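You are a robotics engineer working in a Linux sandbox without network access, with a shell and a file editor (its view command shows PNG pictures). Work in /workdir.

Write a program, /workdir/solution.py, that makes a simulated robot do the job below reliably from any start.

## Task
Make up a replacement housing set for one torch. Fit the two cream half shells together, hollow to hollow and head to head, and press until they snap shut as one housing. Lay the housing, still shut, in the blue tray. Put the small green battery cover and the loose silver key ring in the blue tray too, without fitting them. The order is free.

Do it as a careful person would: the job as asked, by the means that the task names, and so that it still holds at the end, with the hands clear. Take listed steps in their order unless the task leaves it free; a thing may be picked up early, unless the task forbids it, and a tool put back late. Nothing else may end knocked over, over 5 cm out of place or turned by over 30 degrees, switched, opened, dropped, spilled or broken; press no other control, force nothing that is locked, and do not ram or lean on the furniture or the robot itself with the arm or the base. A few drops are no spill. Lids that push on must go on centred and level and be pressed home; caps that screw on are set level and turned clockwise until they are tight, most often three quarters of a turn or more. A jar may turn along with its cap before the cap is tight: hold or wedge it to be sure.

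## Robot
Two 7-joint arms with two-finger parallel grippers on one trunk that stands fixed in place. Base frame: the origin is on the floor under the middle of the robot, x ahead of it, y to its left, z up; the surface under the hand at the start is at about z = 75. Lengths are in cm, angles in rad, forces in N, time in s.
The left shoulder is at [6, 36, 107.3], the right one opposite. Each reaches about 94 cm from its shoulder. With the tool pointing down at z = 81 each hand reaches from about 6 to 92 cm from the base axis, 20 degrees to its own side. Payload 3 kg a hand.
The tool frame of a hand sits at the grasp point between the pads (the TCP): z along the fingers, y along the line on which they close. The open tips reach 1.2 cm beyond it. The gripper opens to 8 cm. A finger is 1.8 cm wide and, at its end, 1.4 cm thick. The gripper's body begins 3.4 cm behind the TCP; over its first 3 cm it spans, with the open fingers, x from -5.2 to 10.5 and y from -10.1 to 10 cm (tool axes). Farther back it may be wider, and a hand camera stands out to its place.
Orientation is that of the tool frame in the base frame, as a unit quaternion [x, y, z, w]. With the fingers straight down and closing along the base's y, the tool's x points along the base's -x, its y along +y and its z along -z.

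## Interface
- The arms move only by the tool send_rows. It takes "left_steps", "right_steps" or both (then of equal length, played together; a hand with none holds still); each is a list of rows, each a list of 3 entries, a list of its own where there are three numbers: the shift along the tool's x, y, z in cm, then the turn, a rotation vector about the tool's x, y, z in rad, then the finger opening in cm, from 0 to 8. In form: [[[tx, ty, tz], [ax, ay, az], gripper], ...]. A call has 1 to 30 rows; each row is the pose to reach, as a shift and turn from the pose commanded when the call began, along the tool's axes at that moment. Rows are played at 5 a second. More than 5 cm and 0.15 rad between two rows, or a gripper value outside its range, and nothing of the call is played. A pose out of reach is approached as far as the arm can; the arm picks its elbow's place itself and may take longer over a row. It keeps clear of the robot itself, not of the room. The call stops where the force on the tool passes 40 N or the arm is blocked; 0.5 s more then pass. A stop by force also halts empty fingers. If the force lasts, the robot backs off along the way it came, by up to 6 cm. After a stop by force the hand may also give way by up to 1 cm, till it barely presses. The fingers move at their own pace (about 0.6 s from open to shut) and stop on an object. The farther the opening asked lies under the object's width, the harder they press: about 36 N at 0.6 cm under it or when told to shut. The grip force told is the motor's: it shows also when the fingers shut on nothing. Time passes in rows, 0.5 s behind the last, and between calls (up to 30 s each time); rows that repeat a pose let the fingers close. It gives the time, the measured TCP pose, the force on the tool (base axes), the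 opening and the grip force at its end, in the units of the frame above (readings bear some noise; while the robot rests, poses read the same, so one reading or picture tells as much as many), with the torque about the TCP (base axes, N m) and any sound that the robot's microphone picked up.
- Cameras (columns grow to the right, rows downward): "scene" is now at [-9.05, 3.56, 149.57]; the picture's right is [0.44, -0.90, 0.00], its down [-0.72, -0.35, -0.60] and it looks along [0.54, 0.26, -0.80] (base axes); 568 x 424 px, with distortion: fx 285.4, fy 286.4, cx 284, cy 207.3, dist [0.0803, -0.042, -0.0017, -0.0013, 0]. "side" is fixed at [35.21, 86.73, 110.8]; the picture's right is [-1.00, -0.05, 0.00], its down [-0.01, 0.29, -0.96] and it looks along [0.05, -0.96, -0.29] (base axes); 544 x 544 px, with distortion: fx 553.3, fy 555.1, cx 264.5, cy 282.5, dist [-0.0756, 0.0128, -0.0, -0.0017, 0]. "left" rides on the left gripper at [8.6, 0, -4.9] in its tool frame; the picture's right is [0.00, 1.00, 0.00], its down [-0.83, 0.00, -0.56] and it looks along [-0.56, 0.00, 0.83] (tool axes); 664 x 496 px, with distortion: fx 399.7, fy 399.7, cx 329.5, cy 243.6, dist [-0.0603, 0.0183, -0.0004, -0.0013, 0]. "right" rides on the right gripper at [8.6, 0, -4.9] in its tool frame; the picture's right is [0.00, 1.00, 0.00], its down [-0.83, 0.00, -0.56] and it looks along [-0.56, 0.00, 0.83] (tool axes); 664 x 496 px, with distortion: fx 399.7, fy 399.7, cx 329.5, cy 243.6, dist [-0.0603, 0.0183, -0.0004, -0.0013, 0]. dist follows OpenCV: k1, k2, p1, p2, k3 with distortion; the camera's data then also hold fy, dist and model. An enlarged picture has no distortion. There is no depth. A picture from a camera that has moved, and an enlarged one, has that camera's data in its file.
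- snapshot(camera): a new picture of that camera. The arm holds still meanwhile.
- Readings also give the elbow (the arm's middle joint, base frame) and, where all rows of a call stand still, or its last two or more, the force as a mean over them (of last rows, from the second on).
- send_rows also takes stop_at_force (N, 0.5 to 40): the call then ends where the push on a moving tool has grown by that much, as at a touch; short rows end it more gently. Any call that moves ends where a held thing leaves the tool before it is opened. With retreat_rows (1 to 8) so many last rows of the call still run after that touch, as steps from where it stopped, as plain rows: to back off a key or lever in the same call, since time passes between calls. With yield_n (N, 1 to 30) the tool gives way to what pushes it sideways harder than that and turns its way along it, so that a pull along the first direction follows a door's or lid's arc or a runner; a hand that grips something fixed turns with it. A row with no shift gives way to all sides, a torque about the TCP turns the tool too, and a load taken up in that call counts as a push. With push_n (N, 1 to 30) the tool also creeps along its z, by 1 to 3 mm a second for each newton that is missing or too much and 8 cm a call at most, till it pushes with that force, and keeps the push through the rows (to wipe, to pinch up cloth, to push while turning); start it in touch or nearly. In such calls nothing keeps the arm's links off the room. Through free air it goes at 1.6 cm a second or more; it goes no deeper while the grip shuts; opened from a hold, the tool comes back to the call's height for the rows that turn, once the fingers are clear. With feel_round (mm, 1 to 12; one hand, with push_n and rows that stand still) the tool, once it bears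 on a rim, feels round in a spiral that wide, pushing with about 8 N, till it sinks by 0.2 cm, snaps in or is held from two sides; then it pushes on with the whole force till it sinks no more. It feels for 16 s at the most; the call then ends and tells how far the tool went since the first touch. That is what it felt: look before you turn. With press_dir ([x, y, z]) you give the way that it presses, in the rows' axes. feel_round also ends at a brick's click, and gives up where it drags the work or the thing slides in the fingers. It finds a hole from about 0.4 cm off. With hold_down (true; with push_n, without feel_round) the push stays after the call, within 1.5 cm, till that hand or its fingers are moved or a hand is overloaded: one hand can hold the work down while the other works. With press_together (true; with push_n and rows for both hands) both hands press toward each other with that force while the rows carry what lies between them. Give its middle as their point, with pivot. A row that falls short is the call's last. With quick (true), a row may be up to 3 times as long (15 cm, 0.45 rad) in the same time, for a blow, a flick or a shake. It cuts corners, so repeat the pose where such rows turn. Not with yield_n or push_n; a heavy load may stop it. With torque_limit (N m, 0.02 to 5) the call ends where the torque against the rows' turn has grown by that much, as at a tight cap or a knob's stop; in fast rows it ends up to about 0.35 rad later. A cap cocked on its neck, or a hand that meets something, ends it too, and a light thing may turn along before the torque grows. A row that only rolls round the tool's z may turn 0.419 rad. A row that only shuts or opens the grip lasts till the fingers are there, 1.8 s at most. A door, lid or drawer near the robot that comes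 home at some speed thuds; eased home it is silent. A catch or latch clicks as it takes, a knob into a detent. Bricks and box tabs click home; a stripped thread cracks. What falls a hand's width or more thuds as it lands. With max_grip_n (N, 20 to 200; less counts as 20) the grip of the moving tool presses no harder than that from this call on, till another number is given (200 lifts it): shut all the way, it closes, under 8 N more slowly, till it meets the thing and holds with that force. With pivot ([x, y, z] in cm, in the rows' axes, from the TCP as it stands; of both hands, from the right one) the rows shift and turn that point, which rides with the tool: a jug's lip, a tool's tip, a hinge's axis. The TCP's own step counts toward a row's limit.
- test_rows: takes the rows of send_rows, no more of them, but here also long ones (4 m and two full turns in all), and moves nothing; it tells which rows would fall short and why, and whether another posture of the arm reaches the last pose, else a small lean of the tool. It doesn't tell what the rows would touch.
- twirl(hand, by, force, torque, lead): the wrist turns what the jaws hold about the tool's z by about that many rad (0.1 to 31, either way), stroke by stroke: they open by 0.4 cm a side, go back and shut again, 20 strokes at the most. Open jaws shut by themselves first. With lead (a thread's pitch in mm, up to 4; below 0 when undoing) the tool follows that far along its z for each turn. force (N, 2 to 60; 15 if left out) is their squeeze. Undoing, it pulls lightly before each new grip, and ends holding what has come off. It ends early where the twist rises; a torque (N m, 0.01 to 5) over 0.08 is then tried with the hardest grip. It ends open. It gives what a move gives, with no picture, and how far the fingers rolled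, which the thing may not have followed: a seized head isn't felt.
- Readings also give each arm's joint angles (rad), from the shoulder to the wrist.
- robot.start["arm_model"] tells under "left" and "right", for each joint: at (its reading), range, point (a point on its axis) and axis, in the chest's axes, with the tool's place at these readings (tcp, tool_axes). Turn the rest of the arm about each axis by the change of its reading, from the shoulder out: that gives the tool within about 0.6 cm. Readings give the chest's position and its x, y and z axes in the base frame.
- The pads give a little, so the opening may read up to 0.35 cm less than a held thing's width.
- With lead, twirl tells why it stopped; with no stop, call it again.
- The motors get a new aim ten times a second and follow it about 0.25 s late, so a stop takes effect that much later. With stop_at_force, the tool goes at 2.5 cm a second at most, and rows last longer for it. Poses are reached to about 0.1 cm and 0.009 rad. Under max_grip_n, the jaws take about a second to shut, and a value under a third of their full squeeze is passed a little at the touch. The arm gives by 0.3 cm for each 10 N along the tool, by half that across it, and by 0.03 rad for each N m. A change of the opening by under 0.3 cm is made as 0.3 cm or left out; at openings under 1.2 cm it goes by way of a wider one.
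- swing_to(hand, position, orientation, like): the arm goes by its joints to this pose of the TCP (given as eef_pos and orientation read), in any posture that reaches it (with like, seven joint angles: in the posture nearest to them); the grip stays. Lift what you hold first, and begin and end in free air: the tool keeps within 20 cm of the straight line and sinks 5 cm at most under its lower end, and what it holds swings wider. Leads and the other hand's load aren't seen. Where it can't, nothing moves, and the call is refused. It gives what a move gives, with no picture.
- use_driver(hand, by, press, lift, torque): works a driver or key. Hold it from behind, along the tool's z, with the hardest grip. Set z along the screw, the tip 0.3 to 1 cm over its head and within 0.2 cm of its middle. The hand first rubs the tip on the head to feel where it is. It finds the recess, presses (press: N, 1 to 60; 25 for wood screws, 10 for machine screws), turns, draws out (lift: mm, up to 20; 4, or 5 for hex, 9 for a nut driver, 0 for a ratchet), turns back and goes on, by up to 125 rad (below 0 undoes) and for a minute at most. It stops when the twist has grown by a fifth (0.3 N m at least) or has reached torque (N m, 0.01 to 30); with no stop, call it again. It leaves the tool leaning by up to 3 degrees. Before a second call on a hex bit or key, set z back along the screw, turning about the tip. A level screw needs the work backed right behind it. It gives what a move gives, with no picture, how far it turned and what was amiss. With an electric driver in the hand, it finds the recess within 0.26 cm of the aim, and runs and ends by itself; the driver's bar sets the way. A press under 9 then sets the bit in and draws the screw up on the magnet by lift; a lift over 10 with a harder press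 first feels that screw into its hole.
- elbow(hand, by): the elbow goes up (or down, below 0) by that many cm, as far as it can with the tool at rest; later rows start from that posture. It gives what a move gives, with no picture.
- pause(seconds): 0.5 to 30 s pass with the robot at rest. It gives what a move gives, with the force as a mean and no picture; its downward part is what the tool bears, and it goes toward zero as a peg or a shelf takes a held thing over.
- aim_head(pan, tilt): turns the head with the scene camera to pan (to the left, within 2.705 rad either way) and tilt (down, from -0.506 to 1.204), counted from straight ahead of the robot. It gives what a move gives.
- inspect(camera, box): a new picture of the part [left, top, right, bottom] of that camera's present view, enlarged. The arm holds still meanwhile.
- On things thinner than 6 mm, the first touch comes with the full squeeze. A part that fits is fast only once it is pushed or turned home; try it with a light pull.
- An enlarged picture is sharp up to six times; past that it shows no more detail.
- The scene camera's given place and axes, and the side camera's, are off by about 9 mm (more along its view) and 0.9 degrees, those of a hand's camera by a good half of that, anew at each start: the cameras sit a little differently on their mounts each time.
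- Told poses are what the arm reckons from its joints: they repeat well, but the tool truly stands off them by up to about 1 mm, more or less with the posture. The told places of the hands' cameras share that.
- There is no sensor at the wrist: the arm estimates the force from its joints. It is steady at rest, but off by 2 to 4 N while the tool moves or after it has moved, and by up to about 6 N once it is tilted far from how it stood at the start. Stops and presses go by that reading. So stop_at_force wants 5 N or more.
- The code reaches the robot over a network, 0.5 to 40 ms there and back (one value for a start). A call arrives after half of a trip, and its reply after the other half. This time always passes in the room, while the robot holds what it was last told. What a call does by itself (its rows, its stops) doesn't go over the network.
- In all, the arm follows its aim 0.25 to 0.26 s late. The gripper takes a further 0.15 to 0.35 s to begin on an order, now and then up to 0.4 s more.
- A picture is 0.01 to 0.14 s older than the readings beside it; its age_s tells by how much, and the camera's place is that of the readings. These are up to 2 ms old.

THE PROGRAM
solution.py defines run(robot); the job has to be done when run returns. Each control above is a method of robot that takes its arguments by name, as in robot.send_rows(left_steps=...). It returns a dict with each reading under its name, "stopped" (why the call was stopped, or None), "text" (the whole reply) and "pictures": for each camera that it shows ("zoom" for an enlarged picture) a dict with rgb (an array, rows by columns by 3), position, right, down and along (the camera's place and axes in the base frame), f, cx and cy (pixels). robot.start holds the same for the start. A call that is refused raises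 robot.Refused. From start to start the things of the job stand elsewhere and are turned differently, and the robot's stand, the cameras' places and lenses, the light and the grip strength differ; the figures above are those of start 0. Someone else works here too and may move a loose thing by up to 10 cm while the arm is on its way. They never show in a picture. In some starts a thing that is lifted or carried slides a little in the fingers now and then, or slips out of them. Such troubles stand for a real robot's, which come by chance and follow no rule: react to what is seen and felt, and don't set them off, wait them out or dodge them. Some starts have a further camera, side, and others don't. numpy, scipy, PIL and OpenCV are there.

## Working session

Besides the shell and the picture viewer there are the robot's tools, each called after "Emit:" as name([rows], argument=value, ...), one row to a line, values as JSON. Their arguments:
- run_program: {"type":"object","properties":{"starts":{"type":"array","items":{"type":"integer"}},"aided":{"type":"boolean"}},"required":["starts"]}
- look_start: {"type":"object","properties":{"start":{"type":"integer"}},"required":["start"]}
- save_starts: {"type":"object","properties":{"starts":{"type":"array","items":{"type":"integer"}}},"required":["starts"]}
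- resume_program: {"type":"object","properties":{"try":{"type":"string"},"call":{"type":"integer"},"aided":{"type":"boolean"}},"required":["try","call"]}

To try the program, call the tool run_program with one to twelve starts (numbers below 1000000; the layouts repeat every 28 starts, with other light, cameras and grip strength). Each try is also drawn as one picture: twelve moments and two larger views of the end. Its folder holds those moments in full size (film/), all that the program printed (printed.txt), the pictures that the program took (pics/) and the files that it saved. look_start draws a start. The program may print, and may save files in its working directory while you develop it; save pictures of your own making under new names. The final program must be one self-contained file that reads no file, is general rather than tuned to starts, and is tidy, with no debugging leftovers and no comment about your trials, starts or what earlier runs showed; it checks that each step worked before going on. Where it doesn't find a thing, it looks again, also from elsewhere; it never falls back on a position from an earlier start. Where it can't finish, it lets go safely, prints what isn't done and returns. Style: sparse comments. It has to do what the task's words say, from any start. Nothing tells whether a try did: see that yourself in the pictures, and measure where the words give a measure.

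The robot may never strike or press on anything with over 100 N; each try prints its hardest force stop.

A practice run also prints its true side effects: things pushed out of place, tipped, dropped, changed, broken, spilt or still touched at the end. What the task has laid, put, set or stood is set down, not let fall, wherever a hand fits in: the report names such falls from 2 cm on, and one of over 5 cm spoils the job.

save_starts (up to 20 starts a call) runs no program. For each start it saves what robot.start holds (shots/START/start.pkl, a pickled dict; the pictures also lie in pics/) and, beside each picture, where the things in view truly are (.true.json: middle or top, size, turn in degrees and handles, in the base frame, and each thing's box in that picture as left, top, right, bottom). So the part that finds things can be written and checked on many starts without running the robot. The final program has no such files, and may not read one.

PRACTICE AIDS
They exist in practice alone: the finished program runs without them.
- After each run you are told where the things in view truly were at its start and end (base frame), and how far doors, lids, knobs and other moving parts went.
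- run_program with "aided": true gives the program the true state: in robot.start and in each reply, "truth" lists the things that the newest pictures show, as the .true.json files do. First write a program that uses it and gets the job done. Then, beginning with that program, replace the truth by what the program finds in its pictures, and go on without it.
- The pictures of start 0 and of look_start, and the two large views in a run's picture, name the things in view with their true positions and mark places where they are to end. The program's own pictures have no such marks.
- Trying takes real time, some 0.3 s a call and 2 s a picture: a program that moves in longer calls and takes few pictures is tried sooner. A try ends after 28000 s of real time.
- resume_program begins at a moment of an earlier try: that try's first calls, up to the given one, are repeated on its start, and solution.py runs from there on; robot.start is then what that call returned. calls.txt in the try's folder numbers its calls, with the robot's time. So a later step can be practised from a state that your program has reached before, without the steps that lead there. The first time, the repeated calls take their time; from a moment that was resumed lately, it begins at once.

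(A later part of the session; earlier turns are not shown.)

```bash
cd /workdir && ls src dev && wc -l src/* && cat dev/x_cross.py
```

```text
dev:
base.py
build.py
e1.py
e10.py
e2.py
e3.py
e4.py
e5.py
e6.py
e7.py
e9.py
ed.py
final.py
final_v3.py
final_v4.py
final_v5.py
heaps.pkl
hooks.py
lay.py
lib.py
m.png
m2.png
m3.png
mk.sh
mont.py
r.npy
rev.py
ringfeat.pkl
runs.py
s1.py
s10.py
s11.py
s2.py
s3.py
s4.py
s5.py
s6.py
s7.py
s8.py
s9.py
sheet.py
shell.py
src_v1
src_v2
src_v3
src_v4
src_v5
src_v6
src_v7
src_v8
sum.py
t1.py
t10.py
t11.py
t12.py
t13.py
t14.py
t15.py
t16.py
t17.py
t18.py
t19.py
t2.py
t20.py
t21.py
t22.py
t23.py
t24.py
t25.py
t26.py
t27.py
t28.py
t29.py
t3.py
t30.py
t31.py
t32.py
t33.py
t34.py
t35.py
t36.py
t4.py
t40.py
t41.py
t42.py
t43.py
t44.py
t45.py
t46.py
t47.py
t48.py
t49.py
t5.py
t6.py
t7.py
t8.py
t9.py
vis.py
x_cross.py
x_drop.py
x_p2.py
x_p3.py
x_p4.py
x_p4.tmpl
x_p5.py
x_press.py
x_press.tmpl
x_replay.py
x_scan.py
xp.sh
xq.sh

src:
a_model.py
b_geom.py
c_arm.py
d_find.py
e_job.py
  104 src/a_model.py
  298 src/b_geom.py
  128 src/c_arm.py
  235 src/d_find.py
  775 src/e_job.py
 1540 total

def run(robot):
    job = Job(wrap_robot(robot)); arm = job.arm; rng = np.random.default_rng(int(arm.p[0] * 1000))
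    job.survey()
    for k in range(26):
        try:
            if not job.load or k % 7 == 0:
                if job.load: job.set_down()
                thing = job.locate('ring')
                job.look_into_tray()
                choice = job.choose_grip('ring', thing, GRIPS['ring'])
                if not choice: break
                job.pick('ring', thing, *choice)
            tray = job.places['tray']
            over = job.top + job.load.hang + TRAY_HEIGHT + 0.6
            job.rise(over + 3, step=0.8)
            a = arm.bearing(tray.t) + np.pi + rng.uniform(-0.5, 1.2)
            out, inn = tray.t + 15 * along(a), tray.t - 2 * along(a)
            R = hand_down(rng.uniform(0.3, 3.2))
            if min(job.comfort(Pose(R, at_height(q, over))) for q in (out, inn)) < 2 or job.brink(out) > 3: continue
            job.travel(at_height(out, over + 3), R, step=3.0)
            job.go(at_height(out, over), R, step=2.0, rest=2)
            log('cross')
            job.go(at_height(inn, over), R, step=2.0, rest=3)
            v = arm.look()
            log('done', k, arm.gap, spy(job, 'tray'), spy(job, 'ring'))
        except Trouble as t:
            log('TROUBLE', str(t)[:50], arm.p, round(float(box_distance(job.places['tray'].local(arm.p), TRAY_RIM)), 1))
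            job.let_go()
            if 'found' in str(t): break
    job.let_go()
```

```bash
cd /workdir && cat src/a_model.py && sed -n 1,420p src/e_job.py
```

```text
"""Snap two torch half shells together; lay housing, battery cover and key ring in the blue tray."""
import collections
import contextlib
import itertools

import cv2
import numpy as np
from scipy.interpolate import CubicSpline
from scipy.ndimage import binary_fill_holes
from scipy.optimize import least_squares
from scipy.spatial import cKDTree
from scipy.spatial.transform import Rotation as Rot

UP = np.array([0.0, 0.0, 1.0])
CAM_AT = np.array([8.6, 0.0, -4.9])
CAM_ALONG = np.array([-0.5625, 0.0, 0.8268])
TIP = 1.23
CREAM, BRIGHT, BLUE = (-0.45, 1.4, -0.5), (-0.2, 0.3, 0.4), (-1.0, 0.0, 1.0)  # weights of red, green and blue
BENCH_HUE = np.array([0.99, 1.0, 1.095])
FINE = (0.4, 0.3, 0.2, 0.1, 0.06, 0.05)
COARSE = (0.7,) + FINE
SHOULDER = {'right': np.array([6.0, -36.0, 107.3]), 'left': np.array([6.0, 36.0, 107.3])}

# Outside of a half shell (x to the head, y to the handle, parting plane z = 0):
# radii in 0.1 mm, ring by ring from the tail, each ring from the handle side over the back.
TAIL_ANGLES = np.radians([2, 15, 30, 45, 60, 75, 90])
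STATIONS = [-1.7, -1.3, -0.9, -0.5, -0.15, 0.15, 0.4, 0.6, 0.8, 1.0, 1.25, 1.5, 1.8, 2.2, 2.6, 2.95, 3.13]
RADII = np.array([
    [151, 151, 151, 151, 151, 151, 151, 151, 151, 151, 151, 151, 151],
    [153, 153, 152, 150, 149, 147, 146, 145, 146, 146, 147, 147, 146],
    [160, 158, 154, 149, 142, 137, 135, 135, 137, 140, 143, 144, 145],
    [164, 162, 154, 144, 133, 126, 123, 123, 127, 132, 138, 142, 142],
    [168, 165, 154, 139, 126, 118, 114, 115, 120, 127, 135, 140, 140],
    [171, 168, 155, 134, 123, 114, 111, 112, 117, 125, 135, 139, 138],
    [179, 175, 159, 135, 122, 113, 111, 113, 120, 128, 139, 137, 131],
    [184, 180, 163, 137, 122, 113, 111, 115, 124, 132, 144, 136, 126],
    [185, 181, 164, 137, 122, 113, 111, 116, 125, 133, 144, 136, 125],
    [183, 179, 163, 137, 121, 112, 110, 114, 123, 131, 143, 137, 127],
    [178, 173, 158, 134, 120, 111, 108, 111, 118, 127, 138, 137, 131],
    [170, 165, 150, 130, 117, 108, 105, 106, 112, 119, 131, 134, 132],
    [162, 154, 141, 124, 111, 105, 102, 103, 105, 112, 121, 126, 127],
    [148, 142, 130, 115, 106, 103, 101, 102, 102, 104, 110, 114, 115],
    [131, 126, 116, 108, 104, 103, 102, 102, 101, 101, 102, 103, 104],
    [115, 113, 110, 108, 107, 107, 106, 105, 104, 104, 103, 103, 103],
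    [115, 116, 114, 114, 113, 113, 112, 111, 110, 109, 109, 109, 109],
    [122, 123, 122, 121, 120, 120, 119, 118, 118, 117, 117, 116, 117],
    [129, 129, 128, 127, 127, 125, 124, 125, 124, 123, 123, 123, 123],
    [131, 131, 130, 130, 129, 128, 128, 127, 127, 126, 126, 125, 125],
    [133, 133, 132, 131, 131, 130, 129, 129, 128, 127, 127, 127, 126],
    [134, 135, 133, 133, 132, 131, 131, 131, 130, 130, 129, 129, 128],
    [134, 133, 133, 133, 132, 131, 130, 129, 128, 127, 127, 127, 126]]) / 100
HATCH = (-2.0, -0.15, 0.43)  # battery opening: from x, to x, height


def shell_surface():
    rings, spokes = RADII.shape
    u = np.linspace(0, rings - 1, 4 * rings - 3)
    a = np.linspace(0, np.pi, 4 * spokes - 3)
    r = CubicSpline(np.arange(rings), RADII)(u)
    r = CubicSpline(np.linspace(0, np.pi, spokes), r, axis=1)(a)
    polar = np.interp(u, np.arange(len(TAIL_ANGLES)), TAIL_ANGLES)[:, None]
    x = np.interp(u, len(TAIL_ANGLES) - 1 + np.arange(len(STATIONS)), STATIONS)[:, None]
    out = np.stack(np.broadcast_arrays(-np.cos(polar), np.sin(polar) * np.cos(a), np.sin(polar) * np.sin(a)), -1)
    mesh = np.stack(np.broadcast_arrays(x, -0.15 + 0 * a, 0.0), -1) + out * r[..., None]
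    for ring in mesh:
        if HATCH[0] < ring[-1, 0] < HATCH[1]:
            k = np.flatnonzero((ring[:, 1] < -0.5) & (ring[:, 2] < HATCH[2]))[0]
            ring[k:] = ring[k] + (ring[k - 1] - ring[k]) * (HATCH[2] - ring[k, 2]) / (ring[k - 1, 2] - ring[k, 2])
    lip = mesh[-1:] - 0.17 * out[-1:]
    return np.concatenate([mesh, lip, lip])


def away_from_notches(points):
    x, y, z = points[..., 0], points[..., 1], abs(points[..., 2])
    hatch = (np.minimum(abs(x - HATCH[0]), abs(x - HATCH[1])) < 0.15) & (y < -0.5) & (z < 0.5)
    eyelet = (abs(x + 3.2) < 0.3) & (abs(y + 0.1) < 0.28) & (z < 0.22)
    button = (x > 0.1) & (x < 1.0) & (y > 0.4) & (z < 0.35)
    screw = (x > -2.8) & (x < -2.45) & (y < -0.5) & (z < 0.15)
    return ~(hatch | eyelet | button | screw)


UPPER = shell_surface()
LOWER = UPPER * [1, 1, -1]
HOUSING = np.concatenate([UPPER, LOWER[:, ::-1], UPPER[:, :1]], axis=1)

TRAY_OUTSIDE, TRAY_RIM, TRAY_INSIDE = np.array([(7.8, 9.8), (7.25, 9.25), (6.6, 8.6)])
TRAY_HEIGHT, TRAY_FLOOR = 4.0, 0.38
RING_RADIUS = 1.17
CUP_HEIGHT, CUP_RESTS = 1.2, [(-0.044, -0.056), (-0.028, -0.39)]  # pitch and roll of a half that lies hollow up
# How an upper half may rest on the lower one: shift to the side, roll, height.
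PROPS = [(0, 0, 0.5), (0, 0, 1.3), (0, 0.6, 0.9), (0, -0.6, 0.9), (1.6, -0.3, 0.5), (-1.8, 0.35, 0.6),
         (0, np.pi, 1.8), (0, 2.4, 1.5), (0, -2.4, 1.5)]


def box_outline(half, z=0.0, count=12):
    s = np.linspace(-1, 1, count + 1)[:-1] + 1 / count
    one = np.ones(count)
    xy = np.vstack([np.c_[one, s], np.c_[-s, one], np.c_[-one, -s], np.c_[s, -one]]) * half
    return np.c_[xy, np.full(len(xy), z)]


TRAY = np.array([box_outline(TRAY_OUTSIDE - 0.3, 0.0, 30), box_outline(TRAY_OUTSIDE, TRAY_HEIGHT, 30)])
SHELL_OUTLINE = np.r_[UPPER[::-1, 0], UPPER[:, -1]]
HANDLE_HOLE = np.array([(-0.85 + np.cos(a), 0.8 + 0.3 * np.sin(a), 0) for a in np.arange(0, 6.2, 0.4)])


class Trouble(Exception):
    """A step has failed; the cost is taken from the patience left for the thing in hand."""

    def __init__(self, why, cost=2):
        super().__init__(why)
        self.cost = cost


# Where the camera looks, from how far, and the hand's yaw and lean.
SURVEY = [((44, -25), 33, 0.0, 0.6), ((60, -26), 30, 1.3, 0.45), ((58, -5), 30, 0.5, 0.15),
          ((46, 19), 38, 0.15, 0.3), ((58, 20), 42, 0.15, 0.0), ((42, -2), 30, 2.4, 0.6)]
CLOSE_UPS = [((46, -16), 18, 3.1, 0.1), ((46, -14), 17, 1.0, 0.0)]
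FURTHER = [((33, -30), 30, 2.6, 0.0), ((54, -42), 36, 2.6, 0.6), ((70, -16), 34, 2.9, 0.5), ((60, 2), 32, 3.2, 0.6),
           ((38, 22), 40, 2.6, 0.45), ((32, 6), 36, 1.6, 0.5), ((50, -14), 40, -0.8, 0.6)]
PARKED = (24, 52, 108)
OTHER_SIDES = np.array([2.2, np.pi, -2.2])
PARTS = ('housing', 'cover', 'ring')
HALF_SIZE = {'upper': (3.3, 1.8), 'lower': (3.3, 1.8), 'housing': (3.3, 1.9), 'cover': (1.9, 0.7), 'ring': (2.0, 1.4)}
AROUND = np.arange(8) * np.pi / 4
TURNINGS = [(0, 1), (0, 0.5), (0.5, 1), (0.25, 0.75)]

# turn: of the closing line from the thing's y; at: in the thing's x and y; tips: height over the floor, or a preload.
Grip = collections.namedtuple('Grip', 'turn at opening widths tips cost')
END_GRIP = Grip(np.pi / 2, (-0.03, -0.12), 7.4, (5.9, 6.5), 0.1, 0)
SIDE_GRIPS = [Grip(0, (-0.7, 0.15), 4.8, (2.2, 3.6), 0.1, 0), Grip(0, (2.0, -0.15), 3.8, (1.2, 3), 0.1, 1)]
GRIPS = {
    'lower': [Grip(np.pi / 2, (-0.03, -0.15), 7.6, (5.9, 6.6), 0.55, 0)],
    'housing': [Grip(np.pi / 2, (-0.03, -0.15), 7.8, (5.9, 6.6), 0.7, 0),
                Grip(0, (-0.7, 0.15), 4.6, (2.2, 3.5), 0.4, 2), Grip(0, (2.0, -0.15), 3.6, (1.8, 3), 0.4, 3)],
    'cover': [Grip(0, (x, 0), gap, (0.8, 1.5), -0.15, 2 * abs(x) + 2.8 - gap)
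              for x in (0, -1, 1) for gap in (2.8, 1.9)],
    'ring': [Grip(a, (0, 0), 3.9, (2, 2.8), -0.1, 3 * abs(a)) for a in np.arange(-6, 7) / 4]}
# held: the thing's pose in the hand; hang: its depth under the TCP; origin: the hand's pose as it took it.
Load = collections.namedtuple('Load', 'name grip held hang origin')
CARRY_GRIP = 20
PUSHES = (1, 10, 13, 16, 19, 22, 25, 28, 30, 34, 38, 42)
LEAD_IN = np.array([-0.03, 0.045, 0])  # to the side from which the pins draw the lower half in
TIPPING = -1.3  # the way a half is tipped over, from the arm's bearing


def is_rolled(lower):
    return abs(lower.R[2, 1]) > 0.2


def high_grips(upper, floor):
    """Grips for an upper half that rests on something: by its ends, level with its rim, else by its sides."""
    tail, middle, head = upper.place([(x, -0.15, 0) for x in (-3.2, 0, 3.1)])[:, 2] - floor
    leaning = middle < 0.9
    tips = max(min(tail + 0.15 - 0.25 * leaning, head + 0.8), 0.5) if upper.R[2, 2] > 0 else max(tail - 0.6, 1.35)
    downhill = -np.sign(upper.R[2, 1])
    ends = [Grip(np.pi / 2, (-0.03, downhill * aside - 0.15), 7.9, (5.5, 6.7), tips, cost)
            for aside, cost in ((0.6 * leaning, 0), (0.3, 0.3))]
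    return ends + [Grip(0, (0, 0), 5.0, (1.2, 3.6), max(middle, 0.6), 0.6)]


class Bench:
    """Knows where the things lie, and takes the right hand among them."""

    def __init__(self, robot):
        self.robot, self.arm = robot, Arm(robot, 'right')
        self.top, self.front = 75.0, 30.0
        self.press = np.zeros((0, 3))
        self.places = {}
        self.leads = {}
        self.handled = set()
        self.load = None

    @property
    def shut(self):
        return self.arm.heard.rfind('snap') > self.arm.heard.rfind('pop')

    def clearance(self, p, R):
        """Room between the hand and the bench press, seen from above."""
        if not len(self.press):
            return 99.0
        points = Pose(hand_down(heading(R[:, 1]) - np.pi / 2), p - 6 * R[:, 2]).local(self.press)
        wrist = flat_distance(self.press, p - 16 * R[:, 2]) - 7
        return min(box_distance(points, (2.2, 10.3)).min(), box_distance(points, (8, 2), (2.7, 0)).min(), wrist.min())

    def comfort(self, pose):
        """The least of the margins, in cm, that a pose leaves the arm; up to 3."""
        p, R = pose.t, pose.R
        return min(self.clearance(p, R), 10 * (2.7 - abs(self.arm.twist(p, R))), 3 * self.arm.reach(p, R), 3)

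    def merit(self, pose):
        twist = self.arm.twist(pose.t, pose.R)
        turning = abs(twist - self.arm.twist(self.arm.p, self.arm.R)) + abs(twist)
        return self.comfort(pose) + 4 * min(self.clearance(pose.t, pose.R) - 1, 0) - 0.05 * turning

    def outlines(self, *but):
        filled = np.vstack([box_outline((1, 1), 0, 8), box_outline((0.5, 0.4), 0, 3)])
        return [pose.place(filled * [*HALF_SIZE[name], 0])
                for name, pose in self.places.items() if name not in (*but, 'tray')]

    def tray_walls(self):
        return [self.places['tray'].place(box_outline(half, 0, 24)) for half in (TRAY_INSIDE, TRAY_RIM, TRAY_OUTSIDE)]

    def finger_room(self, pose, opening, *but):
        """Room between the open fingers and the tray's walls or the other things."""
        inside, *rim = self.tray_walls()
        low, high = np.vstack(self.outlines(*but) + [inside]), np.vstack(rim)
        return min(box_distance(pose.local(low), (0.9, opening / 2 + 1.5)).min(),
                   box_distance(pose.local(high), (1.2, opening / 2 + 2.5)).min())

    def off_rim(self, point):
        return abs(box_distance(self.places['tray'].local(point), TRAY_RIM))

    def brink(self, point):
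        """How far a point lies within the strip from which a falling thing might leave the bench."""
        return max(self.front + 8 - point[0], 0)

    def in_tray(self, point):
        return 'tray' in self.places and box_distance(self.places['tray'].local(point), TRAY_INSIDE) < 0

    def floor(self, point):
        return self.top + TRAY_FLOOR * self.in_tray(point)

    def go(self, p, R=None, **options):
        if not self.arm.move(p, R, **options):
            raise Trouble(self.arm.stopped or 'a pose is out of reach', 1 if self.dropped() else 3)

    def rise(self, height, step=2.5):
        if self.arm.p[2] < height - 0.2:
            self.go(at_height(self.arm.p, height), step=step)

    def travel(self, p, R, **options):
        """Takes a route that keeps off the press and the tray's walls and, with a load, passes over bare bench."""
        arm, below = self.arm, self.outlines(self.load.name) if self.load else []

        def hazard(q, Q):
            room = self.clearance(q, Q)
            risk = max(2.5 - room, 10 * (1 - room), 0) + max(-3 * arm.reach(q, Q), 30 * (abs(arm.twist(q, Q)) - 2.7), 0)
            if self.load:
                over_things = sum(max(3.5 - flat_distance(points, q).min(), 0) for points in below)
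                risk += 0.3 * self.brink(q) + 0.2 * over_things
                if q[2] - self.load.hang < self.top + TRAY_HEIGHT:
                    risk += 3 * max(7 - self.off_rim(q), 0)
            return risk

        def cost(route):
            risk = np.mean([hazard(*pose) for pose in arm.path(p, R, 2.0, *route)])
            return 10 * risk + 0.05 * np.linalg.norm(route[0]) - np.ptp(route[1])

        aside, back = along(heading(p - arm.p) + np.pi / 2), -along(arm.bearing(p))
        bows = [size * aside for size in ((0, 3, -3, 6, -6, 10, -10) if flat_distance(p, arm.p) > 8 else (0,))]
        route = min(itertools.product(bows, TURNINGS[:1]), key=cost)
        if min(self.clearance(*pose) for pose in arm.path(p, R, 2.0, *route)) < 2:
            route = min(itertools.product(bows + [5 * back, 10 * back], TURNINGS), key=cost)
        self.go(p, R, route=route, **options)

    def head_for(self, pose):
        """Travels to a pose for a look, which does not have to be reached."""
        with contextlib.suppress(Trouble):
            self.travel(pose.t, pose.R, rest=3)

    def untangle(self):
        """Brings the elbow back on top where it has swung out."""
        arm = self.arm
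        if abs(arm.joints[2]) > 1.0 and not self.load:
            log('UNTANGLE', arm.joints)
            p, R = at_height((50, -24), self.top + 26), hand_down(1.0)
            arm.move(at_height(arm.p, max(arm.p[2], self.top + 14)))
            self.head_for(Pose(R, p))
            arm.read(self.robot.swing_to(hand='right', position=p.tolist(), like=[0.27, 0, 0, 2.3, 0, 0.9, -0.73],
                                         orientation=Rot.from_matrix(R).as_quat().tolist()))

    def candidates(self, view, kind):
        if kind == 'tray':
            return find_trays(view, self.top)
        if kind == 'cover':
            return find_covers(view, self.top)
        if kind == 'shell':
            return [pose for pose in find_shells(view, self.top + 0.8 * self.shut)
                    if not len(self.press) or flat_distance(self.press, pose.t).min() > 3]
        rings = [ring for ring in find_rings(view, self.top) if ring.score > 0.6 or self.in_tray(ring.t)]
        for ring in rings:
            marks, share = self.torch_marks(view, ring)
            ring.score -= 0.5 if marks.sum() > 150 else 0.25 * (share < 0.9)
        return rings

    def torch_marks(self, view, ring):
        shells = [pose for name, pose in self.places.items() if name in ('upper', 'lower', 'housing')]
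        marks, share = white_bodies(view, ring, shells)
        return marks & (not self.in_tray(ring.t)), share

    def hangs_on_torch(self, view, ring):
        """Gloss on the bench moves with the camera; a torch stays where it is."""
        marks = self.torch_marks(view, ring)[0]
        if marks.sum() > 100:
            marks &= self.torch_marks(self.hover(ring.t, self.arm.yaw + OTHER_SIDES), ring)[0]
        log('marks', ring.t, marks.sum())
        return marks.sum() > 100

    def take_in(self, views):
        """Lists for each kind of thing the places where the views show one, best first."""
        for kind in ('tray', 'shell', 'cover', 'ring'):
            found = [pose for view in views for pose in self.candidates(view, kind)]
            leads = self.leads[kind] = []
            for pose in sorted(found, key=lambda pose: -pose.score):
                new = all(flat_distance(pose.t, lead.t) > 2.0 for lead in leads)
                if new and self.arm.reach(pose.t, hand_down(0)) > -5:
                    leads.append(pose)
            if kind != 'shell' and leads and (kind == 'tray' or kind not in self.places):
                self.places[kind] = leads[0]

    def overlook(self, stations):
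        views = []
        self.untangle()
        self.rise(self.top + 14)
        for spot, distance, yaw, lean in stations:
            pose = self.arm.aim(at_height(spot, self.top), distance, yaw, lean)
            if self.clearance(pose.t, pose.R) > 1:
                self.head_for(pose)
                views.append(self.arm.look())
        return views

    def park_left(self):
        """The idle hand may stand beside the press's lever, so it rises above that before it draws back."""
        left = Arm(self.robot, 'left')
        for _ in range(3):
            if left.move(at_height(left.p, self.top + 41), step=1.0, stop_at_force=8):
                break
            left.move(left.p + [-3, 0, -1], step=1.0, stop_at_force=8)
        if not (left.move(left.p + [-12, 0, 0]) and left.move(PARKED)):
            left.move(PARKED, stop_at_force=8)
        log('left', left.p)

    def survey(self):
        self.park_left()
        views = self.overlook(SURVEY + CLOSE_UPS)
        self.arm.mount, self.top, count = calibrate(views, self.top)
        log('cal', self.arm.mount, round(self.top, 3), count, self.arm.cast)
        self.press, self.front = find_press(views, self.top), find_front(views, self.top)
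        log('front', self.front)
        self.take_in(views)
        if 'tray' not in self.places:
            self.find_tray()
        if self.places['tray'].score < 0.8:
            self.look_into_tray()
        log({k: [(p.t[:2].round(1).tolist(), round(float(p.score), 2)) for p in v] for k, v in self.leads.items()}, self.press.min(0), self.press.max(0))

    def find_tray(self):
        for stations in (SURVEY, FURTHER):
            self.take_in(self.overlook(stations))
            if self.leads['tray']:
                return
        raise Trouble('the tray is not to be found', 10)

    def hover(self, target, yaws, distance=21):
        self.untangle()
        self.arm.opening = 8
        self.rise(self.top + 9)
        poses = [self.arm.aim(at_height(target, self.top), distance, yaw, lean) for yaw in yaws for lean in (0.3, 0.1)]
        goal = max(poses, key=lambda pose: self.merit(pose) + abs(pose.R[2, 0]))
        if self.comfort(goal) > -3:
            self.head_for(goal)
        return self.arm.look()

    def look_into_tray(self, yaws=AROUND):
        view = self.hover(self.places['tray'].t, yaws, 24)
        self.places['tray'] = next(iter(find_trays(view, self.top)), self.places['tray'])
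        log('tray seen', self.places['tray'].t, eul(self.places['tray'].R), spy(self, 'tray'))
        return view

    def identify(self, view, kind, pose):
        if kind != 'shell':
            return None if kind == 'ring' and self.hangs_on_torch(view, pose) else kind, pose
        close = self.arm.zoom(pose.t, 4.5)
        if self.shut:
            fit = fit_housing(close, pose, self.floor(pose.t))
            log('housing', fit.t, eul(fit.R), round(fit.score, 2), spy(self, 'housing'))
            return 'housing', fit if fit.score > 0.6 else pose
        name, pose = fit_shell(close, pose, self.floor(pose.t))
        log('fit', name, pose.t, eul(pose.R), round(pose.score, 2), spy(self, name or 'upper'))
        return name, pose

    def examine(self, kind, lead, wanted):
        """Looks at a place from close by, from either side if need be, and notes what lies there or near it."""
        yaws = heading(lead.R[:, 0]) + (np.pi / 2 if kind == 'shell' else 0) + np.array([0, np.pi])
        for last_look in (False, True):
            view = self.hover(lead.t, yaws)
            seen = set()
            for pose in sorted(self.candidates(view, kind), key=lambda pose: flat_distance(pose.t, lead.t))[:3]:
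                name, pose = self.identify(view, kind, pose)
                if name and name not in seen:
                    self.places[name] = pose
                    seen.add(name)
                if name == wanted:
                    break
            if wanted in seen:
                if last_look or flat_distance(self.places[wanted].t, lead.t) < 5:
                    return True
                lead = self.places[wanted]
            elif seen and wanted not in self.places:
                return False
            else:
                yaws = self.arm.yaw + OTHER_SIDES
        return False

    def locate(self, name):
        kind = name if name in ('cover', 'ring') else 'shell'
        last = self.places.get(name)
        if last and self.examine(kind, last, name):
            return self.places[name]
        for stations in ([SURVEY, FURTHER] if last else [None, SURVEY, FURTHER]):
            if stations:
                self.take_in(self.overlook(stations))
            taken = [pose.t for other, pose in self.places.items() if other not in (name, 'tray')]

            def promise(lead):
                known = any(flat_distance(lead.t, p) < 1 for p in taken)
                return lead.score - known - (0.01 * flat_distance(lead.t, last.t) if last else 0)

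            leads = [lead for lead in self.leads[kind]
                     if name not in self.handled or flat_distance(lead.t, last.t) < 25]
            for lead in sorted(leads[:4], key=promise, reverse=True):
                if self.examine(kind, lead, name):
                    return self.places[name]
        raise Trouble(f'the {name} is not to be found', 10)


class Job(Bench):
    def __init__(self, robot):
        super().__init__(robot)
        self.laid = set()
        self.tray_doubted = False
        self.missed, self.askew = None, False
        self.failures = collections.Counter()

    def grip_pose(self, thing, grip, side):
        yaw = heading(thing.R[:, 0]) + grip.turn + side * np.pi
        spot = thing.place([*grip.at, 0])
        return Pose(hand_down(yaw), at_height(spot, self.floor(thing.t) + TIP))

    def choose_grip(self, name, thing, grips, bonus=lambda side: 0, beneath=()):
        """The best grip and its side; None where the fingers have no room, or have missed too often."""
        if sum(self.failures.values()) >= (2 if self.in_tray(thing.t) else 4):
            return None
        options = []
        for grip, side in itertools.product(grips, (0, 1)):
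            pose = self.grip_pose(thing, grip, side)
            room = self.finger_room(pose, grip.opening, name, *beneath)
            if room > 0.1 and self.comfort(pose) > -3:
                cost = grip.cost + 0.4 * self.failures[name, grip.turn, grip.cost]
                options.append((min(room, 0.5) - cost + 0.5 * self.merit(pose) + bonus(side), grip, side))
        return max(options, key=lambda option: option[0])[1:] if options else None

    def way_out(self, name, thing):
        """The slide that leaves most room for a grip, and squeezes the thing against nothing."""
        grip = GRIPS.get(name, [END_GRIP])[0]
        near = np.vstack(self.outlines(name) + self.tray_walls() + [self.press])

        def worth(way):
            stages = [Pose(thing.R, thing.t + s * way) for s in np.linspace(0, 1, 6)]
            rooms = [min(box_distance(pose.local(near), HALF_SIZE[name]).min(), 0.8) for pose in stages]
            grip_room = self.finger_room(self.grip_pose(stages[-1], grip, 0), grip.opening, name)
            risk = 3 * (rooms[0] - min(rooms)) + self.brink(stages[-1].t) * (not self.in_tray(thing.t))
            risk += 20 * any(self.in_tray(pose.t) != self.in_tray(thing.t) for pose in stages)
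            return min(grip_room, 1) + np.mean(rooms) - risk - 0.05 * np.linalg.norm(way)

        lengths = (2.4,) if self.in_tray(thing.t) else (2, 3.5, 5, 7)  # the tray may slide along
        return max((length * along(a) for length in lengths for a in np.arange(16) * np.pi / 8), key=worth)

    def drag(self, name, thing):
        """Slides a thing out into the open under the shut finger tips."""
        arm, way = self.arm, self.way_out(name, thing)
        middle = at_height(thing.t, self.floor(thing.t) + TIP)
        ahead = middle + 0.4 * along(heading(way))

        def worth(pose):
            room = min(self.finger_room(Pose(pose.R, pose.t + s * way), 0, name) for s in (0, 0.5, 1))
            return 5 * min(room, 0.3) + self.merit(pose) - flat_distance(pose.t, ahead)

        yaws = heading(self.places['tray'].R[:, 0]) + np.arange(12) * np.pi / 6
        spots = [ahead] + [middle + 0.85 * along(yaw) for yaw in yaws]
        goal = max((Pose(hand_down(yaw), spot) for yaw in yaws for spot in spots), key=worth)
        spot = goal.t
        log('drag', name, thing.t, way, round(self.finger_room(goal, 0, name), 2), spot - middle, spy(self, name))
        self.failures.clear()
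        arm.jaws(0, 8)
        self.travel(spot + 6 * UP, goal.R)
        arm.move(spot + 3.2 * UP, step=1.0, stop_at_force=8)
        if not arm.stopped:
            arm.shift(-3.5 * UP, step=0.15, stop_at_force=5)
        log(' on', arm.p - spot, arm.force)
        if arm.p[2] < spot[2] + 3.2:
            arm.shift(way, step=0.3, push_n=5)
            self.places[name] = Pose(thing.R, thing.t + way)
        self.rise(self.top + 7)
        arm.jaws(8, 1)

    def refind(self, name, thing):
        """The last look before a grasp, with the fingers already above the thing."""
        view, floor = self.arm.zoom(thing.t + 0.5 * UP * (name == 'upper'), 3.6), self.floor(thing.t)
        if name in ('cover', 'ring'):
            find = find_covers if name == 'cover' else find_rings
            found = [Pose(thing.R, pose.t) for pose in find(view, floor, centre=thing.t, half=4)]
        else:
            if name == 'housing':
                fit = fit_housing(view, thing, floor)
            else:
                fit = fit_dome(view, thing) if name == 'upper' else fit_cup(view, LOWER, thing)
            found = [fit] if fit.score > 0.7 and fit.R[:, 0] @ thing.R[:, 0] > 0.9 else []
        for pose in found:
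            if flat_distance(pose.t, thing.t) < 1.5:
                return pose
        if self.missed is not None and flat_distance(self.missed, thing.t) < 0.6:
            return thing
        self.missed = thing.t
        raise Trouble(f'the {name} is not seen where it lay')

    def pick(self, name, thing, grip, side):
        arm = self.arm
        goal = self.grip_pose(thing, grip, side)
        arm.opening = grip.opening
        self.travel(goal.t + 7 * UP, goal.R)
        if self.off_rim(thing.t) > 5.5 and (name != 'upper' or grip is END_GRIP):
            self.go(goal.t + 3.2 * UP, goal.R, step=2.0, rest=3)
```

```bash
cd /workdir && sed -n 420,775p src/e_job.py
```

```text
            self.go(goal.t + 3.2 * UP, goal.R, step=2.0, rest=3)
            thing = self.places[name] = self.refind(name, thing)
        log('pick', name, thing.t, eul(thing.R), grip.cost, side, spy(self, name))
        self.failures[name, grip.turn, grip.cost] += 1
        goal = self.grip_pose(thing, grip, side)
        above = goal.t + max(grip.tips, 0.5) * UP
        self.go(above, goal.R, step=0.5, stop_at_force=8)
        arm.settle(above, goal.R, within=0.05)
        if grip.tips < 0.5:
            arm.shift(-1.0 * UP, step=0.07, stop_at_force=5)
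            log(' touch', arm.p - goal.t, arm.force)
            if abs(arm.p[2] - goal.t[2]) > 0.25:
                raise Trouble(f'the fingers did not reach the bench beside the {name}')
            arm.shift(grip.tips * UP, rest=1)
        arm.jaws(0, 7, max_grip_n=CARRY_GRIP)
        log(' grip', arm.p - goal.t, arm.force, arm.gap, self.robot.n)
        self.load = Load(name, grip, arm.pose.inverse() @ thing, arm.p[2] - self.floor(thing.t), arm.pose)
        self.check_load()
        arm.shift(1.5 * UP, step=0.3, rest=1)
        self.check_load()
        self.failures.clear()
        self.handled.add(name)

    def check_load(self):
        low, high = self.load.grip.widths
        if not low < self.arm.gap < high or self.dropped():
            raise Trouble(f'the {self.load.name} is not held')

    def dropped(self):
        return self.arm.gap < 0.3 or 'left the tool' in (self.arm.stopped or '')

    def set_down(self):
        """Lowers the load until it is borne, lets go, and gives the height at which it was borne."""
        arm, load = self.arm, self.load
        level = self.floor(arm.p) + load.hang
        arm.move(at_height(arm.p, level + 0.5), step=0.5, stop_at_force=8)
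        if not arm.stopped:
            arm.shift(-2.4 * UP, step=0.1, stop_at_force=5)
        log(' down', round(arm.p[2] - level, 2), arm.force, arm.gap)
        height = arm.p[2] - level
        if height > 1 or load.name in ('upper', 'housing'):
            self.check_load()
        self.places[load.name] = arm.pose @ load.held
        arm.jaws(min(arm.gap + 0.7, 8), 5)
        self.load = None
        self.go(arm.p + 5 * UP, step=1.0)
        return height

    def put_back(self, why):
        origin = self.load.origin
        self.travel(at_height(origin.t, self.arm.p[2]), origin.R, step=3.0)
        self.set_down()
        raise Trouble(why)

    def let_go(self):
        """Frees the hand after a trouble, and lifts it clear."""
        arm = self.arm
        if self.load:
            self.places[self.load.name] = arm.pose @ self.load.held
            low = self.load.grip.widths[0]
            if not self.dropped() and (arm.gap > low or arm.p[2] < self.top + self.load.hang + 0.8):
                with contextlib.suppress(Trouble):
                    self.set_down()
        self.load = None
        arm.jaws(min(arm.gap + 0.7, 8), 2)
        arm.move(at_height(arm.p, max(arm.p[2], self.top + 10)), step=2.0)
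        arm.jaws(8, 3)

    def see_in_hand(self):
        arm = self.arm
        shell = arm.pose @ self.load.held
        view = arm.zoom(shell.t + 0.5 * UP, 3.3)
        view.clear[:] = 1
        fit = fit_pose(view, UPPER, shell, [0.1, 0.3, 0.2, 0.1, 0.05, 0.05], reaches=COARSE,
                       hidden=lambda points: abs(arm.pose.local(points)[:, 1]) > arm.gap / 2 - 0.1)
        log('  in hand', arm.gap, (shell.inverse() @ fit).t, eul(shell.R.T @ fit.R), round(fit.score, 2))
        sag = shell.local(fit.place([(-3.2, -0.15, 0), (3.1, -0.15, 0)]))[:, 2]
        log('  sag', sag)
        if fit.score < 0.6 or angle_between(fit.R, shell.R) > 0.25 or abs(sag).max() > 0.14:
            self.put_back('the upper half has shifted in the fingers')
        self.load = self.load._replace(held=arm.pose.inverse() @ fit)

    def mating_pose(self):
        held = self.load.held
        skew = turn('z', -0.008 * held.R[0, 1])  # the oblique view turns the outline a little
        return self.places['lower'] @ Pose(skew, LEAD_IN) @ held.inverse()

    def approach_lower(self):
        """Carries the upper half to just beyond the lower one, where the camera sees both."""
        arm, lower, goal = self.arm, self.places['lower'], self.mating_pose()
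        spot = at_height(goal.t - 4.5 * goal.R[:, 0], self.top + TIP + 2.4)
        line = self.places['tray'].local(np.linspace(arm.p, spot, 30))
        spot[2] += 2.2 * (box_distance(line, TRAY_OUTSIDE).min() < 6.5)
        self.rise(spot[2], step=0.6)
        self.travel(spot, goal.R, step=2.5, rest=3)
        self.check_load()
        name, fit = fit_shell(arm.zoom(lower.t, 3.8), lower, self.top)
        log('lower', name, fit.t, eul(fit.R), round(fit.score, 2), spy(self, 'lower'))
        if name != 'lower' or fit.score < 0.7 or is_rolled(fit):
            self.put_back('the lower half has moved')
        self.places['lower'] = fit

    def press_home(self, goal, slack):
        """Presses, ever harder, as long as the halves stand at the height at which their pins meet the sockets."""
        arm = self.arm
        self.go(at_height(goal.t, max(arm.p[2] - 1, goal.t[2] + 1.2)), goal.R, step=2.0)
        self.go(goal.t + 0.5 * UP, goal.R, step=0.4, stop_at_force=8)
        arm.settle(goal.t + 0.5 * UP, goal.R, within=0.022)
        arm.shift(-0.8 * UP, step=0.06, stop_at_force=5)
        say(self, 'touch', goal)
        self.check_load()
        if not arm.stopped or not -slack < arm.p[2] - goal.t[2] < 0.35:
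            return
        spot, width = arm.p, arm.gap
        for last, force in zip(PUSHES, PUSHES[1:]):
            before = arm.p[2]
            arm.press(spot, force, force - last, max_grip_n=CARRY_GRIP if force < 12 else 200)
            say(self, force, goal)
            height = arm.p[2] - goal.t[2]
            slid_off = before - arm.p[2] > 0.14 + slack / 2 or height < -0.07 - slack or arm.gap < width - 0.2
            jammed = force > 16 and height > 0.17 + slack
            if self.shut or arm.stopped or slid_off or jammed:
                break
        if not arm.stopped:
            arm.shift(0.03 * force * UP, step=0.2, max_grip_n=CARRY_GRIP)
            say(self, 'eased', goal)

    def open_spot(self, name):
        """Where there is room to work on a half, and whether its present place will do as well."""
        things, near = np.vstack(self.outlines(name) + [self.press]), self.places[name].t

        def worth(spot):
            lane = spot + np.outer([-12, -6, 0, 5, 10], along(self.arm.bearing(spot) + TIPPING))
            room = min(min(flat_distance(things, q).min() for q in lane), self.off_rim(lane).min() - 7)
            risk = 20 * self.in_tray(spot) + 0.5 * max(spot[0] - 54, 0) + self.brink(spot - [2, 0, 0])
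            return min(room, 6) - 0.02 * flat_distance(spot, near) - risk

        spots = [at_height(xy, self.top) for xy in itertools.product(np.arange(40, 53, 3), np.arange(-42, -9, 3))]
        return max(spots, key=worth), worth(at_height(near, self.top)) > max(map(worth, spots)) - 1.5

    def carry_to(self, spot, R, lift):
        self.rise(self.top + self.load.hang + (TRAY_HEIGHT + 0.6 if self.off_rim(self.arm.p) < 9 else lift), step=0.8)
        self.travel(at_height(spot - R @ self.load.held.t, self.arm.p[2]), R, step=2.5)
        self.set_down()

    def move_aside(self, upper, spot):
        """Lays the upper half at an open spot, its head to the robot's right."""
        floor = self.floor(upper.t)
        if upper.t[2] - floor > (1.6 if upper.R[2, 2] < 0 else 0.25):
            choice = self.choose_grip('upper', upper, high_grips(upper, floor), beneath=HALF_SIZE)
        else:
            choice = self.choose_grip('upper', upper, SIDE_GRIPS)
        if not choice:
            return self.drag('upper', upper)
        self.pick('upper', upper, *choice)
        self.carry_to(spot, turn('z', self.arm.bearing(spot) + TIPPING - heading(upper.R[:, 0])) @ self.arm.R, 2.4)

    def seat_lower(self, lower):
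        """Lays the lower half level at an open spot, its round sides turned away from the bench's edge."""
        choice = self.choose_grip('lower', lower, GRIPS['lower'])
        if not choice:
            return self.drag('lower', lower)
        self.pick('lower', lower, *choice)
        spot = self.open_spot('lower')[0]
        poses = [Pose(turn('ZYX', [yaw, *CUP_RESTS[0]]), spot) @ self.load.held.inverse() for yaw in (0, np.pi)]
        self.carry_to(spot, max(poses, key=self.merit).R, 1.6)

    def turn_over(self, upper):
        """Stands a half that lies hollow up on its head, takes a new hold, and lays it down on its rim."""
        arm, yaw = self.arm, heading(upper.R[:, 0])
        arm.opening = SIDE_GRIPS[0].opening
        self.travel(at_height(upper.place([-1.5, 0, 0]), self.top + 9), hand_down(yaw, -0.47))
        for depth, first, last in ((-0.42, -0.47, 1.1), (0.9, -0.6, 0.75)):
            spot = upper.place([-1.5, 0, depth])
            self.go(spot + 1.5 * UP, hand_down(yaw, first), step=1.5)
            self.go(spot, step=0.4, stop_at_force=8)
            arm.jaws(0, 7, max_grip_n=CARRY_GRIP)
            log(' tipping', arm.gap, arm.p, spy(self, 'upper'))
            self.load = Load('upper', SIDE_GRIPS[0], arm.pose.inverse() @ upper, spot[2] - self.top, arm.pose)
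            self.check_load()
            shell = self.load.held.place(UPPER.reshape(-1, 3))
            for lean in np.linspace(first, last, 5)[1:]:
                R = hand_down(yaw, lean)
                self.go(at_height(spot, self.top + 0.6 - (shell @ R.T)[:, 2].min()), R, step=0.7)
            arm.shift(-1.2 * UP, step=0.1, stop_at_force=5)
            log(' tipped', arm.p, arm.force, arm.gap, spy(self, 'upper'))
            upper = self.places['upper'] = arm.pose @ self.load.held
            arm.jaws(SIDE_GRIPS[0].opening, 5)
            self.load = None
        self.go(arm.p + 10 * UP, step=2.0)

    def ready_halves(self):
        """Gets the upper half dome up and the lower one level; gives the side from which to take the upper."""
        for _ in range(8):
            if self.shut:
                raise Trouble('the halves have snapped shut on the way', 0)
            upper = self.locate('upper')
            flat = upper.R[2, 2] > 0.995 and abs(upper.t[2] - self.floor(upper.t)) < 0.2
            if flat and self.choose_grip('upper', upper, [END_GRIP]):
                lower = self.locate('lower')
                if is_rolled(lower) or self.brink(lower.t) and self.choose_grip('lower', lower, GRIPS['lower']):
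                    self.seat_lower(lower)
                    continue

                def suits_lower(side):
                    pose = self.grip_pose(lower, END_GRIP, side)
                    beyond = Pose(pose.R, pose.t - 4.5 * pose.R[:, 0])
                    return (0.5 * min(self.comfort(pose), self.comfort(beyond)) - 0.2 * self.brink(beyond.t)
                            - 0.02 * flat_distance(beyond.t, upper.t))

                choice = self.choose_grip('upper', upper, [END_GRIP], suits_lower)
                if choice:
                    return choice[1]
            spot, there = self.open_spot('upper')
            facing = abs(wrap(heading(upper.R[:, 0]) - self.arm.bearing(upper.t) - TIPPING)) < 0.35
            if upper.R[2, 2] < -0.85 and there and facing:
                self.turn_over(upper)
            else:
                self.move_aside(upper, spot)
        raise Trouble('the halves do not come to lie ready', 6)

    def note_housing(self):
        if self.shut and 'upper' in self.places:
            self.places['housing'] = self.places.pop('lower', self.places.pop('upper'))
        elif not self.shut and 'housing' in self.places:
            self.places['upper'] = self.places['lower'] = self.places.pop('housing')

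    def close_housing(self):
        side = self.ready_halves()
        self.pick('upper', self.places['upper'], END_GRIP, side)
        for slack in (0, 0.05, 0.15):
            self.approach_lower()
            self.see_in_hand()
            goal = self.mating_pose()
            self.press_home(goal, slack)
            if self.shut:
                self.note_housing()
                self.load = self.load._replace(name='housing', hang=goal.t[2] - self.top, origin=goal)
            self.check_load()
            self.go(at_height(self.arm.p, goal.t[2] + 1.3), step=0.3, max_grip_n=CARRY_GRIP)
            self.check_load()
            if self.shut:
                return
        self.put_back('the halves did not snap shut')

    def spot_in_tray(self):
        """The hand's pose that leaves most room to the walls, the press and what lies in the tray."""
        tray, load = self.places['tray'], self.load
        outline = load.held.place(box_outline(HALF_SIZE[load.name], 0, 4))
        others = self.outlines(load.name)

        def worth(pose):
            thing = pose @ load.held
            room = min([self.finger_room(pose, load.grip.widths[1] + 0.5, load.name),
                        -box_distance(tray.local(pose.place(outline)), TRAY_INSIDE).max()]
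                       + [box_distance(thing.local(points), HALF_SIZE[load.name]).min() for points in others])
            aside = abs(tray.local(pose.t)[0]) if load.name == 'housing' else room
            return 4 * min(room, 1.0) + self.merit(pose) + 0.2 * aside - 0.1 * self.brink(pose.t)

        spots = itertools.product(np.arange(-4, 4.1), np.arange(-6, 6.1), np.arange(4) * np.pi / 2)
        poses = (Pose(hand_down(heading(tray.R[:, 0]) + yaw), tray.place([x, y, 0])) for x, y, yaw in spots)
        return max(poses, key=worth)

    def lay(self):
        arm, tray, name = self.arm, self.places['tray'], self.load.name
        goal = self.spot_in_tray()
        over = self.top + self.load.hang + TRAY_HEIGHT + 0.6  # just clear of the rim: what slips does not fall far
        self.rise(over, step=0.8)
        self.travel(at_height(goal.t, over), goal.R, step=2.0 if name == 'ring' else 3.0, rest=3)
        self.check_load()
        log('tray', tray.t, tray.local(goal.t), round(self.clearance(goal.t, goal.R), 1), spy(self, 'tray'))
        if not self.tray_doubted and not tray_stands(arm.look(), tray, [self.places[other] for other in self.laid]):
            self.tray_doubted = True
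            with contextlib.suppress(Trouble):
                self.put_back('')
            self.let_go()
            self.find_tray()
            raise Trouble('the tray has moved')
        self.tray_doubted = False
        load = self.load
        if self.set_down() < -0.8 and load.grip is END_GRIP:
            arm.heard = ''
            self.places.update(upper=self.places.pop('housing'), lower=load.origin @ load.held)
            raise Trouble('the lower half stayed behind')
        self.laid.add(name)

    def deliver(self, name):
        self.note_housing()
        if name == 'housing' and not self.shut:
            self.close_housing()
            return self.lay()
        for _ in range(3):
            thing = self.locate(name)
            if self.off_rim(thing.t) < 7.5:
                self.look_into_tray()
            choice = self.choose_grip(name, thing, GRIPS[name])
            if choice:
                self.pick(name, thing, *choice)
                return self.lay()
            if self.in_tray(thing.t):  # fallen in where no hand fits
                return self.laid.add(name)
            self.drag(name, thing)
        raise Trouble(f'the fingers have no room beside the {name}', 10)

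    def persist(self, name):
        patience = 20
        self.failures.clear()
        while patience > 0 and name not in self.laid:
            try:
                self.deliver(name)
            except (Trouble, self.robot.Refused) as trouble:
                print('Trying again:', trouble)
                log('TROUBLE', trouble, self.robot.n, self.arm.p)
                patience -= getattr(trouble, 'cost', 5)
                self.let_go()

    def seen_in_tray(self):
        seen, yaws = set(), AROUND
        for _ in range(3):
            view = self.look_into_tray(yaws)
            for name in set(PARTS) - seen:
                found = self.candidates(view, 'shell' if name == 'housing' else name)
                log('check', name, [(p.t.round(1), round(p.score, 2)) for p in found if self.in_tray(p.t)])
                inside = [pose for pose in found if self.in_tray(pose.t)]
                if inside and (self.shut or name != 'housing'):
                    seen.add(name)
                    if name == 'housing':
                        self.askew = overhang(view, fit_housing(view, inside[0], self.floor(inside[0].t))) > 30
            if len(seen) == len(PARTS):
                break
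            yaws = yaws[abs(wrap(yaws - self.arm.yaw)) > 0.9]
        return seen

    def work(self):
        self.survey()
        for _ in range(2):
            for name in PARTS:
                self.persist(name)
            self.laid = self.seen_in_tray()
            if len(self.laid) == len(PARTS):
                return


def run(robot):
    job = Job(wrap_robot(robot))
    try:
        job.work()
    except (Trouble, robot.Refused) as trouble:
        print('Stopped:', trouble)
        job.let_go()
    if not job.shut:
        print('Not done: the halves are not snapped together.')
    elif job.askew:
        print('Not done: the halves have snapped together askew.')
    for name in sorted(set(PARTS) - job.laid):
        print(f'Not done: the {name} is not seen in the tray.')
```

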